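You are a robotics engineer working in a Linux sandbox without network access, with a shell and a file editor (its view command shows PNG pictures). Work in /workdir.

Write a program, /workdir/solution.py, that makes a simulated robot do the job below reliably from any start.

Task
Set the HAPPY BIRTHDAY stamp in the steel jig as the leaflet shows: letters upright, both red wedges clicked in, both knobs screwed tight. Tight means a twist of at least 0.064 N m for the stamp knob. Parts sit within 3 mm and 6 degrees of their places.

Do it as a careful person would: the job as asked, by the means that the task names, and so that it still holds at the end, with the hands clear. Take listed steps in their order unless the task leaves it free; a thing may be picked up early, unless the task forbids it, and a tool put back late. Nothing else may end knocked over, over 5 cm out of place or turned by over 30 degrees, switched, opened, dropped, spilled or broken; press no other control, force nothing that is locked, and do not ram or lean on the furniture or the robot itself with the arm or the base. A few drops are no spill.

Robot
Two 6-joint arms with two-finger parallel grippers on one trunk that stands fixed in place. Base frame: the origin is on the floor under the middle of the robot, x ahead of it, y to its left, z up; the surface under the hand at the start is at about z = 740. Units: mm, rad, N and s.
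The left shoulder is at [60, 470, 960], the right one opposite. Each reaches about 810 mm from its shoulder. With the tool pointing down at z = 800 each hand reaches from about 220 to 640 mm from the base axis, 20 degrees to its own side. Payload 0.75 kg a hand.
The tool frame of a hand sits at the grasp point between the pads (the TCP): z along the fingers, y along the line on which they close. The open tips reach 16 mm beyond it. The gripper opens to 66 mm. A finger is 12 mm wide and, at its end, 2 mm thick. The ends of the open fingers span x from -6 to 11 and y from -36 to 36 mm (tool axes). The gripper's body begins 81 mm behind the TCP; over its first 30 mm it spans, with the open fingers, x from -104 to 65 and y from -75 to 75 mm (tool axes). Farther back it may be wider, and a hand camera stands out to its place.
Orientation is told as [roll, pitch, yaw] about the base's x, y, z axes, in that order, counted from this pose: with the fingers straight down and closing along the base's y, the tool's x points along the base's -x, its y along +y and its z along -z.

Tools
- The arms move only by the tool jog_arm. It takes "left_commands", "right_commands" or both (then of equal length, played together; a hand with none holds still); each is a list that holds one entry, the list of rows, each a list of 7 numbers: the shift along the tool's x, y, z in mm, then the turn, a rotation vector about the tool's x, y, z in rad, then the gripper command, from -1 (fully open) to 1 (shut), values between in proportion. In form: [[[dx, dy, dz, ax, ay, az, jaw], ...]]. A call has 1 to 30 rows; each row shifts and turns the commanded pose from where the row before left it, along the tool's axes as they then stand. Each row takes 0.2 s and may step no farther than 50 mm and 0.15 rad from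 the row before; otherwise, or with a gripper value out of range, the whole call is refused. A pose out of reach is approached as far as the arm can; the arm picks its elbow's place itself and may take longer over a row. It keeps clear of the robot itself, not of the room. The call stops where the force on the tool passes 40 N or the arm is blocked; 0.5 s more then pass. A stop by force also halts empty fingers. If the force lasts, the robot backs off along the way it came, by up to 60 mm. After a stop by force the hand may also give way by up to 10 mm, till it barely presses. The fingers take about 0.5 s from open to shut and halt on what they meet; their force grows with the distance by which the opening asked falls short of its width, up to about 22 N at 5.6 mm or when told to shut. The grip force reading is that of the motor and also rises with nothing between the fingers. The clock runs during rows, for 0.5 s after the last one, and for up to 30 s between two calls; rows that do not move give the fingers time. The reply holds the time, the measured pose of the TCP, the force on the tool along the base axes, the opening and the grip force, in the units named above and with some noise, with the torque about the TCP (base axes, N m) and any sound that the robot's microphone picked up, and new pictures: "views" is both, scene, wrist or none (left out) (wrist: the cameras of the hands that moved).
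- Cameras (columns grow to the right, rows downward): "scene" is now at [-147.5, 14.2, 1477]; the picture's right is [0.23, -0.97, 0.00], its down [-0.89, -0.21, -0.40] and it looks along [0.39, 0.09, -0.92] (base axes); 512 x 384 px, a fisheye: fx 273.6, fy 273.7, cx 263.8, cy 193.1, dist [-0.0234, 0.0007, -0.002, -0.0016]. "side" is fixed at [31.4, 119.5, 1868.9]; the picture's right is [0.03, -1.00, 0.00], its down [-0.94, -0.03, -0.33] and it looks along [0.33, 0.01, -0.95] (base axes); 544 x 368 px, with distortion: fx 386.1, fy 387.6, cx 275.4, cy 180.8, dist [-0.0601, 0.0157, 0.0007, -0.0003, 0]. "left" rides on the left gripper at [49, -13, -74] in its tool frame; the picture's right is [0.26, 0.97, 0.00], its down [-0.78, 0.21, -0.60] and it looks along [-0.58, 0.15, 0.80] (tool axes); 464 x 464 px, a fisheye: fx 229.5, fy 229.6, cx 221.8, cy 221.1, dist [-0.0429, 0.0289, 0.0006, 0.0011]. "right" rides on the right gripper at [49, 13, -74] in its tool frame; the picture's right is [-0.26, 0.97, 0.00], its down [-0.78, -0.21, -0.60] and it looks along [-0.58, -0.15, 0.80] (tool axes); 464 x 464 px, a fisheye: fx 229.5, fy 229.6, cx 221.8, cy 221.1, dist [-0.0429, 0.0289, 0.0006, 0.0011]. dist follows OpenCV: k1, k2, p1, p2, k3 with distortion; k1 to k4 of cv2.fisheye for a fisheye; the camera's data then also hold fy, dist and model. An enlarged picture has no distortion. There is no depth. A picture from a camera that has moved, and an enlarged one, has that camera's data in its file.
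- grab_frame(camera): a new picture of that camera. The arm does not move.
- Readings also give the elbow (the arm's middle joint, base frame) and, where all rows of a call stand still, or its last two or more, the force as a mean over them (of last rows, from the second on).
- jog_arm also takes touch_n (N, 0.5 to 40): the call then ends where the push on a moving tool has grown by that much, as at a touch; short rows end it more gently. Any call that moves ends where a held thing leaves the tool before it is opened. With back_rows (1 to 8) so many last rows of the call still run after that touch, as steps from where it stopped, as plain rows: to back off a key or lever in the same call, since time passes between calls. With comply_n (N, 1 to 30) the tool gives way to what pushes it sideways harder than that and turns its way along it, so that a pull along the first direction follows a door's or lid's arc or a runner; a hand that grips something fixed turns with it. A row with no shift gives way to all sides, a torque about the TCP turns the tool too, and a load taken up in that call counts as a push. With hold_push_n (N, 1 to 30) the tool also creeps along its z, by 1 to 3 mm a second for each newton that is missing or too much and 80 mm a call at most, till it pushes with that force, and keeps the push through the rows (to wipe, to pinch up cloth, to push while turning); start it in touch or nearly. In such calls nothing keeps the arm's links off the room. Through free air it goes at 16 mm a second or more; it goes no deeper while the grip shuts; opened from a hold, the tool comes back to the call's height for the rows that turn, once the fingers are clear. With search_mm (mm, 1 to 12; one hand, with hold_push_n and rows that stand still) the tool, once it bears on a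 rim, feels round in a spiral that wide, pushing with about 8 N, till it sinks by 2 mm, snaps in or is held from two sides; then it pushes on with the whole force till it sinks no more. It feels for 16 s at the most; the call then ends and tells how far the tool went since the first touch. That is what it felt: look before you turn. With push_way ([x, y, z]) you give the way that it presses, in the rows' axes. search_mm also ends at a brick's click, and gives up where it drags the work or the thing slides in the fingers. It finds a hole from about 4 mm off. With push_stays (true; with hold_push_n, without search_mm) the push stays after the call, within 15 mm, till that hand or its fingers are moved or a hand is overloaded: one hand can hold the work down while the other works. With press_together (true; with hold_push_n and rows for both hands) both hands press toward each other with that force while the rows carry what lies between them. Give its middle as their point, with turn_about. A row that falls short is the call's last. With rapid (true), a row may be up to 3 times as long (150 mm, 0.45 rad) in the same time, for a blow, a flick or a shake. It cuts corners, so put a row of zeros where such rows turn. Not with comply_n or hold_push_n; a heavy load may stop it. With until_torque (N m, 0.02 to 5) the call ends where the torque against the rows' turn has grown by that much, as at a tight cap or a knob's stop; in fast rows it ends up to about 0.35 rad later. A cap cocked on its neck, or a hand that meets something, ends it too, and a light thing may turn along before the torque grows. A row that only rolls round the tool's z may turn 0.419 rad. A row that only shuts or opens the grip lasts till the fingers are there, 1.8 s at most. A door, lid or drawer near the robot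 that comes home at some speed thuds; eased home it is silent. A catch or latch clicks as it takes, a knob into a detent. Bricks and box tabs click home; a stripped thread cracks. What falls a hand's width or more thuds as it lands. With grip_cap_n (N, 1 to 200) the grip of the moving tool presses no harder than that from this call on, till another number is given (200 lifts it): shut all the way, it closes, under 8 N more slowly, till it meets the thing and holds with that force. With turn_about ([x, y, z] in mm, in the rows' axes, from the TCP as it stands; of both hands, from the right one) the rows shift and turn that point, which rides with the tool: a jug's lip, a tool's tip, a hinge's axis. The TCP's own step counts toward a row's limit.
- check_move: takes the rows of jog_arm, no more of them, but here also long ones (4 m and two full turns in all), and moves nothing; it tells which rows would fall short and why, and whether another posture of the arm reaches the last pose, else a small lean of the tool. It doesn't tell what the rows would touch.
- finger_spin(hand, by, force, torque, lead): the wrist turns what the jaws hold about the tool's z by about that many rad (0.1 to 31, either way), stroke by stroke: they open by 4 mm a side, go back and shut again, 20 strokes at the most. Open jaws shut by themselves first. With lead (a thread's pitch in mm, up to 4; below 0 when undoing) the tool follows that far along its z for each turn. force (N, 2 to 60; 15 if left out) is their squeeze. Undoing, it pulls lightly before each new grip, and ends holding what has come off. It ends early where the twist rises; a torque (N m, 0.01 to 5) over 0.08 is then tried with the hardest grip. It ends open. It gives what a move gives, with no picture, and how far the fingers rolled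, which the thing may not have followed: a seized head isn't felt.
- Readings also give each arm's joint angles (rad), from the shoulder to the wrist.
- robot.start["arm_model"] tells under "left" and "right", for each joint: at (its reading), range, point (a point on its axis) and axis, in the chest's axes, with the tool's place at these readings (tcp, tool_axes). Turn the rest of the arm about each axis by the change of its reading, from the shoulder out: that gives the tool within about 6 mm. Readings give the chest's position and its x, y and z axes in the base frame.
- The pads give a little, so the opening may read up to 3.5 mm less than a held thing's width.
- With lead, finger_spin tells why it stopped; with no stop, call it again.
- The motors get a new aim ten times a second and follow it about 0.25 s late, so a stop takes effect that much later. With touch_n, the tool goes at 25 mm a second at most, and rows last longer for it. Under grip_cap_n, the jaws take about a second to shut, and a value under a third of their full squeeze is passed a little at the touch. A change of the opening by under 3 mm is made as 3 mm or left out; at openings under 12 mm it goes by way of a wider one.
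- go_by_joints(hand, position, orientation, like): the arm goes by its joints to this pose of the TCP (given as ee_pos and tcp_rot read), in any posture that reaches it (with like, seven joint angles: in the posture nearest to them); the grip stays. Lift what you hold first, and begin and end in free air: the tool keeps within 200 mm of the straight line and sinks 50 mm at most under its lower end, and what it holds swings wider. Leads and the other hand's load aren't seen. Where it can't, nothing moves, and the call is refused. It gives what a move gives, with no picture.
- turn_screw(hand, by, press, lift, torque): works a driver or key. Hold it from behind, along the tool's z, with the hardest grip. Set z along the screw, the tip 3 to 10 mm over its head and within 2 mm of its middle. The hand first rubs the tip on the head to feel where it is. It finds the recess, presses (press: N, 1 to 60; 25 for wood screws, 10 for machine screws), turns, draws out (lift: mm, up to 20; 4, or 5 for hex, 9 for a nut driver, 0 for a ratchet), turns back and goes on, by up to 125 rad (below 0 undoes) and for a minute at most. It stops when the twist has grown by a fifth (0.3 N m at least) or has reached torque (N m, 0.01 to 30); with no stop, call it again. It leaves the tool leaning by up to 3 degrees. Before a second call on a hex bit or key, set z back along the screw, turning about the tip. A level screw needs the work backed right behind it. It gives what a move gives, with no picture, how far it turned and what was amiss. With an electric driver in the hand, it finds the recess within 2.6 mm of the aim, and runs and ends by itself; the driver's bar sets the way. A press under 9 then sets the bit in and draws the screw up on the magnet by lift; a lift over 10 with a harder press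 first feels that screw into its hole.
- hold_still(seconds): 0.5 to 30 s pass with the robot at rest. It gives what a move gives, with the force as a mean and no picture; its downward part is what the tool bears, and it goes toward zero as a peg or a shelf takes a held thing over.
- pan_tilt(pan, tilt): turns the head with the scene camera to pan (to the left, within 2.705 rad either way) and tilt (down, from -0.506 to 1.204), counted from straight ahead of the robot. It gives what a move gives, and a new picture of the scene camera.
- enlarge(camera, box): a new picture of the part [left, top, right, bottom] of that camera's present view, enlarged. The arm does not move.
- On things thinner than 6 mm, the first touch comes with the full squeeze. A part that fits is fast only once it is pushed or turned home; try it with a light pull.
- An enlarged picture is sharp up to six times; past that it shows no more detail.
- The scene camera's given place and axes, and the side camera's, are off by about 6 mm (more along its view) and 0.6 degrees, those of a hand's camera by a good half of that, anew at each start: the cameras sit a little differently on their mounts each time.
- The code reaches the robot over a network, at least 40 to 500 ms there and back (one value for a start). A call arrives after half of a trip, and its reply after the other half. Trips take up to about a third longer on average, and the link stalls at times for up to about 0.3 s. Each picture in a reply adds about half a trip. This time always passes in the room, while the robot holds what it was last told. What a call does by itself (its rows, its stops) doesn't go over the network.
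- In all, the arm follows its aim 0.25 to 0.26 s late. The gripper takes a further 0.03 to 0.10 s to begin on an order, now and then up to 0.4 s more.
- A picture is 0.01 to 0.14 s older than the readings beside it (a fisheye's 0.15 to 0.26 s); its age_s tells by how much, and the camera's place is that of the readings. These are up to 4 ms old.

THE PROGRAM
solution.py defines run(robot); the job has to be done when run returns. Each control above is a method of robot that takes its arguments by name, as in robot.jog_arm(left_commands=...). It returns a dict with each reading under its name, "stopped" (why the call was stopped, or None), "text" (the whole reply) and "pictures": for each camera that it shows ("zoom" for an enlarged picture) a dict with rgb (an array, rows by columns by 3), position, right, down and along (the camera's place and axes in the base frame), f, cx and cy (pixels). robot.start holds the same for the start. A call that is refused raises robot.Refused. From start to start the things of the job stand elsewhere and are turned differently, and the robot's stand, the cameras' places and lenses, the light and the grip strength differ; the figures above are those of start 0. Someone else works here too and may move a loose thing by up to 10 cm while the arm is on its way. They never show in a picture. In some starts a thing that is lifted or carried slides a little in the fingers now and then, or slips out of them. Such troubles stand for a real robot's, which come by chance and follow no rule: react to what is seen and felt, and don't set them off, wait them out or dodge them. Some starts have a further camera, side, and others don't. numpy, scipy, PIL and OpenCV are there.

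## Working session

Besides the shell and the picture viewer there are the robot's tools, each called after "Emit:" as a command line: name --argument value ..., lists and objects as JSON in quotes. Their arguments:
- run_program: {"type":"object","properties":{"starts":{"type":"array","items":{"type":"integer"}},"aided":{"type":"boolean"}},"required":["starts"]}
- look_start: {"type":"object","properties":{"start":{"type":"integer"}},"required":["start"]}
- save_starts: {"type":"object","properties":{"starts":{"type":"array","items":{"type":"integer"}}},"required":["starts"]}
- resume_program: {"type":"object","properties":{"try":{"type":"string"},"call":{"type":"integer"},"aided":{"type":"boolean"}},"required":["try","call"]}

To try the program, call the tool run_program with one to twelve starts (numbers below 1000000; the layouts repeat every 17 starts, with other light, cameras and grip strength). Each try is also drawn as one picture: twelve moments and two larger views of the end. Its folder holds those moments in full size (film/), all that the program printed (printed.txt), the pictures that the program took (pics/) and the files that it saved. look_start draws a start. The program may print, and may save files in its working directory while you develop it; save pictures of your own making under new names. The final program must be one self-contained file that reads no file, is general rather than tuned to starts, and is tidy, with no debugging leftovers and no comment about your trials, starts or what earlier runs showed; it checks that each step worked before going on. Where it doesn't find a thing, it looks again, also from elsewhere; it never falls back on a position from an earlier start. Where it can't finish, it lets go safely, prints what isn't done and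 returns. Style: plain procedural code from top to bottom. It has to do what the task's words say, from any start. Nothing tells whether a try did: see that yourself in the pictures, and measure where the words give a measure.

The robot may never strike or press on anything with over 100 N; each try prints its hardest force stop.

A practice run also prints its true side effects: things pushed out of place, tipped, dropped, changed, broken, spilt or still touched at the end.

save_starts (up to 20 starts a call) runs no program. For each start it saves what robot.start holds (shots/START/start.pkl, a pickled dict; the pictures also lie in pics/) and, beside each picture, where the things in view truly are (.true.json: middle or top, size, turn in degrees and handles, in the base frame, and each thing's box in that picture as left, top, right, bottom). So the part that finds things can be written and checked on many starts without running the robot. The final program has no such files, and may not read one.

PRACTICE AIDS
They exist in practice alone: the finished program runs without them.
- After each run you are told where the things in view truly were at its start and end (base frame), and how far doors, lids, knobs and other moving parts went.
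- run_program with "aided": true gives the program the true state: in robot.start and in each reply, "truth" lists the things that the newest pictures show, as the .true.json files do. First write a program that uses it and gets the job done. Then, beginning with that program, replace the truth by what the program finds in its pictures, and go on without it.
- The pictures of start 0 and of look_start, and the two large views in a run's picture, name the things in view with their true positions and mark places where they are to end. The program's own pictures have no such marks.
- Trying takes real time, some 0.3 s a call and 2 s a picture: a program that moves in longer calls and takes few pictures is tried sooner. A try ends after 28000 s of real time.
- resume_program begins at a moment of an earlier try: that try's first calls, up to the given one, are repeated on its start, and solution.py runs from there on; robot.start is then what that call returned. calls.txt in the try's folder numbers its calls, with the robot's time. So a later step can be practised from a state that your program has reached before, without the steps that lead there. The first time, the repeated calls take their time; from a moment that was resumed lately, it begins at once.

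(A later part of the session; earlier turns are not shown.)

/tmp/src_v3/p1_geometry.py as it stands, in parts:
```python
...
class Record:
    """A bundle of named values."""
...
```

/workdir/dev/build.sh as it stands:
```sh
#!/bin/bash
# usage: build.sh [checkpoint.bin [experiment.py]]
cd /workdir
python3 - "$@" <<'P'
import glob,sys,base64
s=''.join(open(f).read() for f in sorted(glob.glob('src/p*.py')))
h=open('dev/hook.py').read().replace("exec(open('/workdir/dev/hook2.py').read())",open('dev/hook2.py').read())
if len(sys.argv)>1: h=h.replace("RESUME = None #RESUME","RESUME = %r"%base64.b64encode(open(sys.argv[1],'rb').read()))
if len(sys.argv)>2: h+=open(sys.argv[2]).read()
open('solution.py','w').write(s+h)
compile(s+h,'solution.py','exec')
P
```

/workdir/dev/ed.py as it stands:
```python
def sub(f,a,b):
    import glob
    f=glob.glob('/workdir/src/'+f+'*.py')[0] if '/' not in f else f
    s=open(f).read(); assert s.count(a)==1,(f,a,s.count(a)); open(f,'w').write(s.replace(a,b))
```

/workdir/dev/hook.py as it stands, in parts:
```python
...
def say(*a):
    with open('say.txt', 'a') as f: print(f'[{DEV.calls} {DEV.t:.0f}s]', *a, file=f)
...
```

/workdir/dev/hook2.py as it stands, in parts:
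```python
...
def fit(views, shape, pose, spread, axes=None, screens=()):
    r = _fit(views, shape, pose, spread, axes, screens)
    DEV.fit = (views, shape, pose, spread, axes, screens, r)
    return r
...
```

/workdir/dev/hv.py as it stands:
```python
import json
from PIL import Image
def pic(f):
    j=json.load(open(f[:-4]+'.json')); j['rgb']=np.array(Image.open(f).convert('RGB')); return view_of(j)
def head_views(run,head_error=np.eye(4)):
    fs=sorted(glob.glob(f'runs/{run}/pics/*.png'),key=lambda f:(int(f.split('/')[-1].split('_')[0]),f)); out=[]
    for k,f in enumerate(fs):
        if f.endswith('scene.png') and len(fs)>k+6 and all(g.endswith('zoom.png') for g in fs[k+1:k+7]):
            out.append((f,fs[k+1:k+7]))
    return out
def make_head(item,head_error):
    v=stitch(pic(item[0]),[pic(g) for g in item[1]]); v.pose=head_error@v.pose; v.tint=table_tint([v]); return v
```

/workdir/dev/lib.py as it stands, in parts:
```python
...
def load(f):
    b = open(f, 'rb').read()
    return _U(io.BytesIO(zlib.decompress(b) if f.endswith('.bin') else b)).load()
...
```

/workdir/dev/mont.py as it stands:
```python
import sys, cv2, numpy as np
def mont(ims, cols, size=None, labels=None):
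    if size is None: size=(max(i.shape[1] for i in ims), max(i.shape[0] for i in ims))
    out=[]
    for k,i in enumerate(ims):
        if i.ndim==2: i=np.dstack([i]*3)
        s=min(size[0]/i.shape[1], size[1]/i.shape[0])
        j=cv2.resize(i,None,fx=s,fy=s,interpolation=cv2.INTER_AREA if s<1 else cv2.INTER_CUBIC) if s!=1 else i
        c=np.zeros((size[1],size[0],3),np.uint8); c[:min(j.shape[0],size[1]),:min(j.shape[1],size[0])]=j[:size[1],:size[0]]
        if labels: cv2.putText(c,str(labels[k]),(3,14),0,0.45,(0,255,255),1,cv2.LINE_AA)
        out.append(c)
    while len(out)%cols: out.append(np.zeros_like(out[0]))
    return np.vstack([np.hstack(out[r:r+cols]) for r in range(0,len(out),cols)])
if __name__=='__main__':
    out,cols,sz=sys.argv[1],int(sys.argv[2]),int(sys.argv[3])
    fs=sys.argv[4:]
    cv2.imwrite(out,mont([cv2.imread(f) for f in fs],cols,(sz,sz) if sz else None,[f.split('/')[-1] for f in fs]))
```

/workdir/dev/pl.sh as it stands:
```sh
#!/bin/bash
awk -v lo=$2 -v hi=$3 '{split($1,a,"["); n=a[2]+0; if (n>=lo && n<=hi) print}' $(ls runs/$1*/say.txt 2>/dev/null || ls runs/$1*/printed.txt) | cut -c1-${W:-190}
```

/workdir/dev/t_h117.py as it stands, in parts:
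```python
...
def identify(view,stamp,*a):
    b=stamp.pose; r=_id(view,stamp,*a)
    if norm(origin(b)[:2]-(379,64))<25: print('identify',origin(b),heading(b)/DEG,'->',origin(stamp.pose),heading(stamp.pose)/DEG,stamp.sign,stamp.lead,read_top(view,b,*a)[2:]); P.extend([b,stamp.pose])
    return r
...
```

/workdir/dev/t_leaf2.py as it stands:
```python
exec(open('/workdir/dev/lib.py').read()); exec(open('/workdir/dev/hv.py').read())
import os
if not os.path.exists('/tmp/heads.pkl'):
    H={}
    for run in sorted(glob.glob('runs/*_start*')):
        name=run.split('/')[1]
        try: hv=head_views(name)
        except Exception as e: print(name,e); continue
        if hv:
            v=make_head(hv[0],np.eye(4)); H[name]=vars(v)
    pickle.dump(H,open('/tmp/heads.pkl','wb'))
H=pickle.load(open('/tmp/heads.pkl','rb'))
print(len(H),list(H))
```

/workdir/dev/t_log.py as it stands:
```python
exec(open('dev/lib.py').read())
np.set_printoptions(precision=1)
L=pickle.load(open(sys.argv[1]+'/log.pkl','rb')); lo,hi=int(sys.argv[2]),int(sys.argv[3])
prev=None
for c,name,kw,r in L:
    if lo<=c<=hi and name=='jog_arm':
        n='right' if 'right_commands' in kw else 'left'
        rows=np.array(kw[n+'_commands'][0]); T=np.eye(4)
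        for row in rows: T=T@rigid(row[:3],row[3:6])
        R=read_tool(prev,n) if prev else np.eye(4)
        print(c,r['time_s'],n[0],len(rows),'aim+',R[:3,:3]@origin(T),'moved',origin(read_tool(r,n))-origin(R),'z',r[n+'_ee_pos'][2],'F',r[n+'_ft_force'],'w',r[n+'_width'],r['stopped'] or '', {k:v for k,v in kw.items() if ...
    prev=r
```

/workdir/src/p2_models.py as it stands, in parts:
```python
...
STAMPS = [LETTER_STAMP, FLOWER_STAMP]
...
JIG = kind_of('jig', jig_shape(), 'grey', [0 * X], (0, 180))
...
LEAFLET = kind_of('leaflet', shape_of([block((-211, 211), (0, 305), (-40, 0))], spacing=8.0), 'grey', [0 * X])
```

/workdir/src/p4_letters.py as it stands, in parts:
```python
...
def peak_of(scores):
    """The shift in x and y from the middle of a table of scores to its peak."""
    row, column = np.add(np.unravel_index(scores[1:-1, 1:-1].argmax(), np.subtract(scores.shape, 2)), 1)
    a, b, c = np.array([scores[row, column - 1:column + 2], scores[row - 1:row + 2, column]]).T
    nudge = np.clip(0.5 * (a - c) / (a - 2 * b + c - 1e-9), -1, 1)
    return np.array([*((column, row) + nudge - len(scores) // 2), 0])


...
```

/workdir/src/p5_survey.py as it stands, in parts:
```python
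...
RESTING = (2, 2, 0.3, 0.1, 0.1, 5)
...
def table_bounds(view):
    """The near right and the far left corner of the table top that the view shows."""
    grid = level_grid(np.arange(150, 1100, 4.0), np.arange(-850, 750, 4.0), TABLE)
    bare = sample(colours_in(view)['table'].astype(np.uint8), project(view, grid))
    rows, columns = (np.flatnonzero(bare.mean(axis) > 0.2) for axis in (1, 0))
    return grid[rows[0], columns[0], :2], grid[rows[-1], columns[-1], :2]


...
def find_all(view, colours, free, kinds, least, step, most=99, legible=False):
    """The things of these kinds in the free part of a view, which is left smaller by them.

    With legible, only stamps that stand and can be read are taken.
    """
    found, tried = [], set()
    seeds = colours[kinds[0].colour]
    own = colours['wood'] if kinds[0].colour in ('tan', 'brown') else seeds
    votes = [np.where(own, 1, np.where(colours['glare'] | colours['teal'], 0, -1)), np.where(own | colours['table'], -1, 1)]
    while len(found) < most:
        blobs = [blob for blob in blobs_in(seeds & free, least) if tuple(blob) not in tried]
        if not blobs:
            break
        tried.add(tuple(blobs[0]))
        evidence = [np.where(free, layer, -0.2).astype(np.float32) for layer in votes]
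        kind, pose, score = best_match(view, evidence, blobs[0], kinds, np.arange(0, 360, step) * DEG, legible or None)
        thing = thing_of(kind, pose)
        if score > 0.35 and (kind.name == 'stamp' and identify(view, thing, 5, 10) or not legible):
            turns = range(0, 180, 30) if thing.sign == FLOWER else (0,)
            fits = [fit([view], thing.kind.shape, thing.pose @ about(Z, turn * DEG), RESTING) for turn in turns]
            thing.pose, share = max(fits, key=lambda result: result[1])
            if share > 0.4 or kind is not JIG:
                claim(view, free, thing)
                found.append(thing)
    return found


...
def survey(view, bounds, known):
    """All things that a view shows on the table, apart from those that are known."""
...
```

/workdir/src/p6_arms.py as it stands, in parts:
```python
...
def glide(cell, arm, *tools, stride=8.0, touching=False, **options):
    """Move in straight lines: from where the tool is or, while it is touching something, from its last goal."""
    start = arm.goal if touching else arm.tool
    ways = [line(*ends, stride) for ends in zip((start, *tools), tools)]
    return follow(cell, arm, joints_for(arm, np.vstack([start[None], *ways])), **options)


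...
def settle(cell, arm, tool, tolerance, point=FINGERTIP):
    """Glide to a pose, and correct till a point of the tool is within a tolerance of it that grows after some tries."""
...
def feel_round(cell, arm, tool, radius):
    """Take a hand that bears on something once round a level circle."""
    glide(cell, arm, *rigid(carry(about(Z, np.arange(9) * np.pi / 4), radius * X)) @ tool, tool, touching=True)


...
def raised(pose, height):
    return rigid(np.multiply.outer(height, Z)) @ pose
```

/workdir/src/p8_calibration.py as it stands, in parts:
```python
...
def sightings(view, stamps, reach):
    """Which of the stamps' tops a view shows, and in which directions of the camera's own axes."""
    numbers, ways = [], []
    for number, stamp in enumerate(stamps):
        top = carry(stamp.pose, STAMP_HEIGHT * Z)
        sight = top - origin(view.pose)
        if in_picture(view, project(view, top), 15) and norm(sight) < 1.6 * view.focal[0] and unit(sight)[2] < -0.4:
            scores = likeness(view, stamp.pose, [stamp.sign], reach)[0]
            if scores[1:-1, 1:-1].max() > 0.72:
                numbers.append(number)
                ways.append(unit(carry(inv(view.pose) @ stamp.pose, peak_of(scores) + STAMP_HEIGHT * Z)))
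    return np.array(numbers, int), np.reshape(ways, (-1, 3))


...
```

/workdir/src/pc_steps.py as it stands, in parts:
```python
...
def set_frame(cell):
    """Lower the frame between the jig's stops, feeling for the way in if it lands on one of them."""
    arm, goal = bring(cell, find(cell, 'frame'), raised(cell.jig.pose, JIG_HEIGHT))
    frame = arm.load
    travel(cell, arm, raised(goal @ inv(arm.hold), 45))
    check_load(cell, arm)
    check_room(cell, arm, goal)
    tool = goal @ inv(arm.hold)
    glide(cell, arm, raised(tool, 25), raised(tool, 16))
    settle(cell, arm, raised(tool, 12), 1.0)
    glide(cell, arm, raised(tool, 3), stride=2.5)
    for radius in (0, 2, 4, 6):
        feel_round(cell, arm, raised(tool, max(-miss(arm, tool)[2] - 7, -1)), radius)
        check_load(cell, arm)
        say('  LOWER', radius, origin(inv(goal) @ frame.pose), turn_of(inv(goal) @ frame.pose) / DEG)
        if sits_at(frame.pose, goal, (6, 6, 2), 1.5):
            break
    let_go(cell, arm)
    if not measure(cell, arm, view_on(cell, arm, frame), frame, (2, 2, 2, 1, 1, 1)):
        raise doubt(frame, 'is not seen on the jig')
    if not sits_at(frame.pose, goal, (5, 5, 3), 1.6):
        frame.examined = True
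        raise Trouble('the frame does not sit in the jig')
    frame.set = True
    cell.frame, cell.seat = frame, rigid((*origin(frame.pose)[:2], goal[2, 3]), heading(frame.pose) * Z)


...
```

View /tmp/m.png

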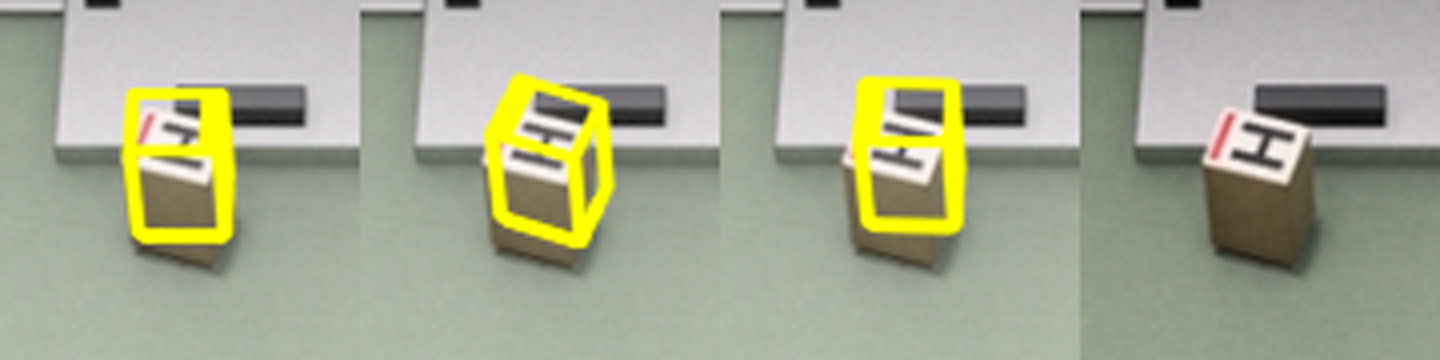

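```bash
cd /workdir; python3 - <<'E'
exec(open('dev/ed.py').read())
sub('p4',"row, column = np.add(np.unravel_index(scores[1:-1, 1:-1].argmax(), np.subtract(scores.shape, 2)), 1)","row, column = np.clip(np.unravel_index(scores.argmax(), scores.shape), 1, len(scores) - 2)")
sub('p5',"identify(view, thing, 5, 10)","identify(view, thing, 8, 10)")
sub('p8',"if scores[1:-1, 1:-1].max() > 0.72:","if scores[1:-1, 1:-1].max() >= max(scores.max(), 0.72):")
E
rm /tmp/heads.pkl; python3 dev/t_leaf2.py | cut -c1-20
cat > dev/t_shares.py <<'E'
exec(open('/workdir/dev/lib.py').read())
H=pickle.load(open('/tmp/heads.pkl','rb'))
names=[n for n in H if not n.startswith('023')][int(sys.argv[1])::2]
for name in names:
    v=Record(**H[name]); t=time.time()
    things=survey(v,table_bounds(v),[])
    sh=sorted((round(fit([v],t.kind.shape,t.pose,np.multiply(RESTING,0.1))[1],2),t.sign or t.kind.name) for t in things if t.kind not in (JIG,LEAFLET))
    print(name,''.join(sorted(t.sign or '?' for t in things if t.kind in STAMPS)),*['%s %.2f'%(b,a) for a,b in sh[:4]],'lead %.2f'%min(t.lead for t in things if t.kind in STAMPS),'%.0f'%(time.time()-t),flush=True)
E
(timeout 500 python3 dev/t_shares.py 0 > /tmp/a0.txt 2>&1 &  timeout 500 python3 dev/t_shares.py 1 > /tmp/a1.txt 2>&1; wait); cat /tmp/a0.txt /tmp/a1.txt | sort
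```

```text
44 ['007_start0', '0
007_start0 **AABDEHHIKLPPRTYY knob 0.60 L 0.73 knob 0.78 wedge 0.78 lead 0.03 11
007_start13 **AABDEHHIKLPPRTYY knob 0.57 knob 0.68 R 0.69 P 0.72 lead 0.08 12
007_start3 **AABDEHHIKLPPRTYY R 0.50 knob 0.56 D 0.57 * 0.72 lead 0.04 10
008_start17 **AABDEHHIKLPPRTYY knob 0.58 knob 0.72 Y 0.75 T 0.78 lead 0.03 11
008_start18 **AABDEHHIKLPPRTYY knob 0.51 knob 0.60 frame 0.68 I 0.70 lead 0.02 10
008_start19 **AABDEHHIKLPPRTYY knob 0.61 P 0.75 Y 0.76 knob 0.77 lead 0.05 10
008_start20 **AABDEHHIKLPPRTYY knob 0.53 knob 0.62 R 0.63 D 0.66 lead 0.04 11
008_start21 **AABDEHHIKLPPRTYY * 0.66 knob 0.68 A 0.70 Y 0.71 lead 0.02 11
008_start22 **AABDEHHIKLPPRTYY knob 0.50 knob 0.72 wedge 0.73 A 0.78 lead 0.07 10
008_start23 *?AABDEHHIKLPPRTYY wedge 0.44 D 0.61 A 0.62 knob 0.70 lead 0.00 11
008_start24 **AABDEHHIKLPPRTYY knob 0.64 P 0.73 wedge 0.78 T 0.80 lead 0.03 11
008_start25 **AABDEHHIKLPPRTYY I 0.50 wedge 0.56 knob 0.58 A 0.62 lead 0.06 11
009_start26 **AABDEHHIKLPPRTYY L 0.51 knob 0.66 knob 0.68 R 0.70 lead 0.05 10
009_start27 **AABDEHHIKLPPRTYY Y 0.60 D 0.66 knob 0.71 H 0.72 lead 0.06 11
009_start28 **AABDEHHIKLPPRTYY wedge 0.41 Y 0.51 knob 0.53 L 0.68 lead 0.00 10
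009_start29 **AABDEHHIKLPPRTYY wedge 0.44 knob 0.53 knob 0.66 R 0.67 lead 0.00 11
009_start30 **AABDEHHIKLPPRTYY knob 0.62 knob 0.70 P 0.72 H 0.75 lead 0.06 11
009_start31 **AABDEHHIKLPPRTYY knob 0.56 H 0.66 B 0.68 knob 0.68 lead 0.08 11
009_start32 **AABDEHHIKLPPRTYY knob 0.65 R 0.66 H 0.72 A 0.73 lead 0.07 10
009_start33 **AABDEHHIKLPPRTYY knob 0.53 B 0.66 E 0.70 P 0.72 lead 0.07 10
025_start101 **AABDEHHIKLPPRTYY knob 0.54 E 0.70 knob 0.71 P 0.73 lead 0.02 10
025_start102 **AABDEHHIKLPPRTYY knob 0.59 knob 0.71 D 0.73 wedge 0.76 lead 0.05 11
025_start103 **AABDEHHIKLPPRTYY knob 0.51 knob 0.66 H 0.71 I 0.72 lead 0.03 11
025_start104 **AABDEHHIKLPPRTYY knob 0.61 P 0.64 Y 0.77 L 0.80 lead 0.00 10
026_start105 **AABDEHHIKLPPRTYY knob 0.63 D 0.68 R 0.71 wedge 0.74 lead 0.02 11
026_start106 **AABDEHHIKLPPRTYY knob 0.63 * 0.66 A 0.69 Y 0.73 lead 0.04 11
026_start107 **AABDEHHIKLPPRTYY knob 0.51 B 0.77 knob 0.77 A 0.78 lead 0.04 11
026_start108 **AABDEHHIKLPPRTYY knob 0.54 A 0.64 * 0.65 D 0.66 lead 0.05 11
026_start109 **AABDEHHIKLPPRTYY knob 0.66 knob 0.67 P 0.73 K 0.79 lead 0.07 10
026_start110 **AABDEHHIKLPPRTYY wedge 0.52 knob 0.59 I 0.62 wedge 0.69 lead 0.02 10
026_start111 **AABDEHHIKLPPRTYY L 0.54 knob 0.65 P 0.66 knob 0.67 lead 0.00 10
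026_start112 **AABDEHHIKLPPRTYY knob 0.68 knob 0.72 D 0.73 Y 0.74 lead 0.05 11
027_start113 **AABDEHHIKLPPRTYY Y 0.50 knob 0.56 P 0.68 L 0.69 lead 0.05 10
027_start114 **AABDEHHIKLPPRTYY knob 0.49 knob 0.53 H 0.60 R 0.64 lead 0.04 11
027_start115 **AABDEHHIKLPPRTYY knob 0.60 knob 0.68 L 0.77 * 0.82 lead 0.00 11
027_start116 **AABDEHHIKLPPRTYY knob 0.54 knob 0.62 R 0.63 P 0.66 lead 0.05 11
027_start117 **AABDEHHIKLPPRTYY knob 0.66 R 0.67 knob 0.68 H 0.73 lead 0.04 10
027_start118 **AABDEHHIKLPPRTYY knob 0.55 P 0.69 E 0.73 B 0.75 lead 0.05 10
027_start119 **?AABDEHHIKLPPRTYY stamp 0.00 knob 0.54 knob 0.73 wedge 0.79 lead 0.00 11
027_start126 **AABDEHHIKLPPRTYY knob 0.66 knob 0.66 P 0.72 T 0.74 lead 0.05 10
```

```bash
cd /workdir; grep survey runs/027_start119/say.txt | cut -c1-250; dev/pl.sh 027_start126 60 160 | grep -v survey | cut -c1-170; python3 dev/t_log.py runs/027_start126 102 120
```

```text
[10 8s] survey {'leaflet': 1, 'jig': 1, 'frame': 1, 'wedge': 2, 'knob': 2} **?_AABDEHHIKLPPRTYY [('stamp', None, array([ 294., -634.,  752.]))]
[70 148s] survey {'leaflet': 1, 'jig': 1, 'frame': 1, 'wedge': 2, 'knob': 2} **AABDEHHIKLPPRTYY []
[1133 2294s] survey {'leaflet': 0, 'jig': 0, 'frame': 0, 'wedge': 0, 'knob': 0} EKL []
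[62 145s] adjust 4 27 (array([-0.42,  0.18, -0.18,  1.13, -0.06, -2.18]), array([0.71, 1.58, 0.85]), array([-0.36,  0.27,  0.16])) (array([ 0.37, -0.17,  0.13, -0.92, -0.
[63 154s] STEP 2 fetch_hemmed_in
[70 154s] PLAN stamp H [576.  16.] ('left', 'tilt 40', np.float64(16.0), 4.5, True, array([331., 114.]), 3.5)
[72 169s]   fit l stampH share 0.84 [0.08 0.32 0.12] [-0.06  0.21  0.64] z 0.2 w 65.9
[80 179s]   fit l stampHH share 0.97 [1.32 0.96 1.24] [-1.62  0.2  -0.41] z 25.1 w 14.8
[82 183s]   fit l stampHH share 0.99 [-0.12 -0.06 -0.08] [-0.14 -0.02 -0.06] z 37.7 w 14.8
[89 194s] STEP 3 set_frame
[89 194s] PLAN frame None [ 615. -313.] ('right', 'tilt 10', np.float64(21.0), 4.5, True, array([501., -33.]), 5.0)
[92 202s]   fit r frame share 0.76 [ 0.03 -0.05  0.17] [-0.31 -0.02  0.09] z 0.1 w 65.9
[99 213s]   fit r frameH share 0.86 [-0.01 -0.08 -0.71] [ 0.41  0.58 -0.09] z 47.3 w 20.9
[101 217s]   fit r frameH share 0.81 [-0.12 -0.22 -0.1 ] [-0.12  0.19  0.06] z 52.3 w 20.9
[109 227s]     settle 7 [-0.63  1.41 -0.01] [0.16 0.16 0.18]
[111 232s]     glide 10 miss [-1.22 -2.49 -6.61] [-0.37  0.47 -0.29] [-6.7, -6.2, 1.4]
[112 232s]   fit r frameH share 0.65 [-0.07  0.13 -0.14] [-0.19 -0.01 -0.04] z 16.4 w 20.9
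[112 232s]   fit r frameH share 0.65 [0.   0.   0.01] [-0.03  0.   -0.01] z 16.4 w 20.9
[112 232s]   LOWER 0 [-2.62  1.74  8.28] [0.66 0.36 0.29]
[113 235s]     glide 10 miss [-1.55 -3.03 -6.01] [-0.48  0.35 -0.08] [14.7, 11.5, -5.8]
[114 235s]   fit r frameH share 0.65 [0.2  0.14 0.06] [-0.24  0.21 -0.13] z 15.0 w 20.9
[114 235s]   fit r frameH share 0.65 [-0.03 -0.03 -0.06] [-0.06  0.01  0.  ] z 15.1 w 20.9
[114 235s]   LOWER 2 [-3.11  1.97  6.95] [0.8  0.68 0.17]
[115 238s]     glide 10 miss [-2.04 -3.49 -7.01] [-0.65  0.35  0.21] [21.8, 18.0, -6.3]
[116 238s]   fit r frameH share 0.65 [-0.    0.02  0.07] [-0.19 -0.16  0.29] z 14.7 w 20.9
[116 238s]   fit r frameH share 0.65 [-0.01 -0.02  0.01] [-0.06  0.02  0.01] z 14.7 w 20.9
[116 238s]   LOWER 4 [-3.64  2.63  6.63] [ 0.94  0.68 -0.43]
[117 242s]     glide 10 miss [-3.09 -2.29 -8.21] [-0.36  0.36 -0.01] [21.7, 17.4, -4.6]
[118 242s]   fit r frameH share 0.65 [-0.22 -0.11  0.05] [ 0.04 -0.12  0.06] z 15.7 w 20.9
[118 242s]   fit r frameH share 0.66 [ 0.06 -0.01  0.05] [ 0.03 -0.06 -0.03] z 15.7 w 20.9
[118 242s]   LOWER 6 [-1.85  3.61  7.62] [ 0.9   0.27 -0.26]
[123 248s]   fit r frame share 0.87 [-1.94  0.2  -5.5 ] [ 0.78 -4.65  0.63] z 14.6 w 65.9
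[123 248s] TROUBLE the frame does not sit in the jig 
[131 254s] PLAN frame None [505. -29.] ('right', 'tilt 17', np.float64(21.0), 4.5, True, array([501., -33.]), 4.4)
[133 266s]   fit r frame share 0.74 [-0.11 -0.21  0.13] [0.09 0.24 0.03] z 14.7 w 65.9
[140 276s]   fit r frameH share 0.84 [-0.43 -0.21  0.29] [ 0.47  0.26 -0.15] z 42.6 w 20.9
[142 278s]   fit r frameH share 0.82 [ 0.02 -0.06  0.08] [-0.08 -0.05  0.11] z 57.8 w 20.9
[148 286s]     settle 5 [-0.   -0.39 -0.85] [-0.02 -0.07 -0.14]
[150 291s]     glide 10 miss [-0.83  0.06 -3.16] [-0.32  0.08 -0.  ] [-0.8, -1.6, 6.6]
[151 291s]   fit r frameH share 0.76 [-0.    0.03 -0.53] [-0.1   0.97 -0.09] z 10.5 w 20.9
[151 291s]   fit r frameH share 0.76 [-0.01 -0.   -0.01] [-0.03  0.01 -0.01] z 10.5 w 20.9
[151 291s]   LOWER 0 [0.03 1.37 2.44] [0.2  1.28 0.07]
[152 294s]     glide 10 miss [-0.34  0.09 -1.56] [0.02 0.1  0.23] [4.5, 4.1, -5.2]
[153 294s]   fit r frameH share 0.79 [ 0.07 -0.    0.28] [ 0.3  -0.81 -0.22] z 9.0 w 20.9
[153 294s]   fit r frameH share 0.79 [0.04 0.03 0.03] [ 0.11 -0.03  0.02] z 9.0 w 20.9
[153 294s]   LOWER 2 [0.27 0.42 0.94] [-0.01  0.14  0.13]
[158 301s]   fit r frame share 0.87 [ 0.39 -0.17 -0.24] [-0.5  -0.04  0.  ] z 8.5 w 65.9
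[158 301s] STEP 4 set_stamp 21.0 0
[158 301s] PLAN stamp * [ 513. -382.] ('right', 'tilt 15', np.float64(20.0), 4.5, True, array([524., -85.]), 4.0)
[158 301s] PLAN stamp * [489. 277.] ('left', 'tilt 5', np.float64(24.0), 4.5, False, array([284., -27.]), 6.4)
[160 305s]   fit r stampf share 0.90 [ 1.19 -0.65  0.84] [-0.03 -0.52 -1.84] z 0.9 w 65.9
102 218.8 r 7 aim+ [ -4.5  -2.8 -31.4] moved [ -4.1  -1.5 -28.2] z 784.3 F [3.5, 3.5, 1.3] w 20.9  
103 220.0 r 3 aim+ [ 2.2  4.2 -1.7] moved [ 2.   1.5 -5.1] z 779.2 F [-4.8, -5.0, 0.3] w 20.9  
104 221.2 r 3 aim+ [ 2.9  3.4 24.3] moved [-1.8 -0.7 -1.3] z 777.9 F [13.8, 12.0, -7.9] w 20.9  
105 222.3 r 3 aim+ [ -4.8  -3.6 -21.8] moved [0.8 1.2 3.4] z 781.3 F [-19.3, -16.6, -0.2] w 20.9  
106 223.5 r 3 aim+ [ 5.   3.4 22.2] moved [-0.9 -1.  -3.7] z 777.6 F [21.0, 19.3, -7.7] w 20.9  
107 224.7 r 3 aim+ [ -4.   -4.5 -21.5] moved [1.3 0.8 4. ] z 781.6 F [-19.0, -15.8, 0.8] w 20.9  
108 225.9 r 3 aim+ [ 4.3  3.3 20.1] moved [-1.7 -0.2 -6.2] z 775.4 F [21.5, 19.3, -7.4] w 20.9  
109 227.1 r 3 aim+ [2.4 1.5 9. ] moved [ 1.9 -1.3  4.3] z 779.7 F [-0.2, -0.5, -8.0] w 20.9  
110 228.8 r 6 aim+ [ -7.5  -2.2 -35.4] moved [ 0.2  3.1 -3.2] z 776.5 F [-11.5, -10.7, 1.0] w 20.9  
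111 231.8 r 12 aim+ [-0.3 -0.3 -1.6] moved [ 0.4  0.6 -0.5] z 776.0 F [-6.7, -6.2, 1.4] w 20.9  
113 235.0 r 12 aim+ [ 4.2  3.5 23.5] moved [ 0.3  0.5 -1.4] z 774.6 F [14.7, 11.5, -5.8] w 20.9  
115 238.2 r 12 aim+ [ 0.1 -0.2 -1.4] moved [ 0.4  0.4 -0.4] z 774.2 F [21.8, 18.0, -6.3] w 20.9  
117 241.5 r 12 aim+ [ 0.1 -0.2 -0.3] moved [ 1.1 -1.1  1. ] z 775.2 F [21.7, 17.4, -4.6] w 20.9  
119 242.9 r 3 aim+ [ 1.1 -1.1 -3.8] moved [0.9 0.7 4.3] z 779.5 F [-10.8, -10.1, -3.6] w 20.9  
120 244.4 r 4 aim+ [0. 0. 0.] moved [0.1 0.2 0.5] z 780.0 F [1.3, 0.8, -2.7] w 31.7  
```

```bash
cd /workdir; python3 - <<'E'
exec(open('dev/ed.py').read())
sub('pc',"""    glide(cell, arm, raised(tool, 25), raised(tool, 16))
    settle(cell, arm, raised(tool, 12), 1.0)
    glide(cell, arm, raised(tool, 3), stride=2.5)
    for radius in (0, 2, 4, 6):
        feel_round(""","""    for radius in 3 * (0, 2, 4):
        if radius == 0:
            glide(cell, arm, raised(tool, 25), raised(tool, 16), touching=True)
            settle(cell, arm, raised(tool, 12), 1.0)
            glide(cell, arm, raised(tool, 3), stride=2.5)
        feel_round(""")
E
dev/build.sh; cat > dev/res.sh <<'E'
#!/bin/bash
for r in "$@"; do echo "== $(basename $r) snaps $(grep -c snap $r/say.txt) lower $(grep -c LOWER $r/say.txt) knobs $(grep -B1 -E "STEP 2[23]" $r/say.txt | grep -E "height" | sed 's/.*height//; s/turned //; s/twist //' | tr '\n' '|') $(cat $r/printed.txt | head -3 | cut -c1-200)"; grep -E "TROUBLE|POSE|ASIDE|MAKE ROOM|Traceback|Error|REPLY" $r/say.txt | grep -vE "torque grew|heard: snap'\]" | cut -c1-170 | head -${N:-12}; done
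E
chmod +x dev/res.sh
```

```text
(no output)
```

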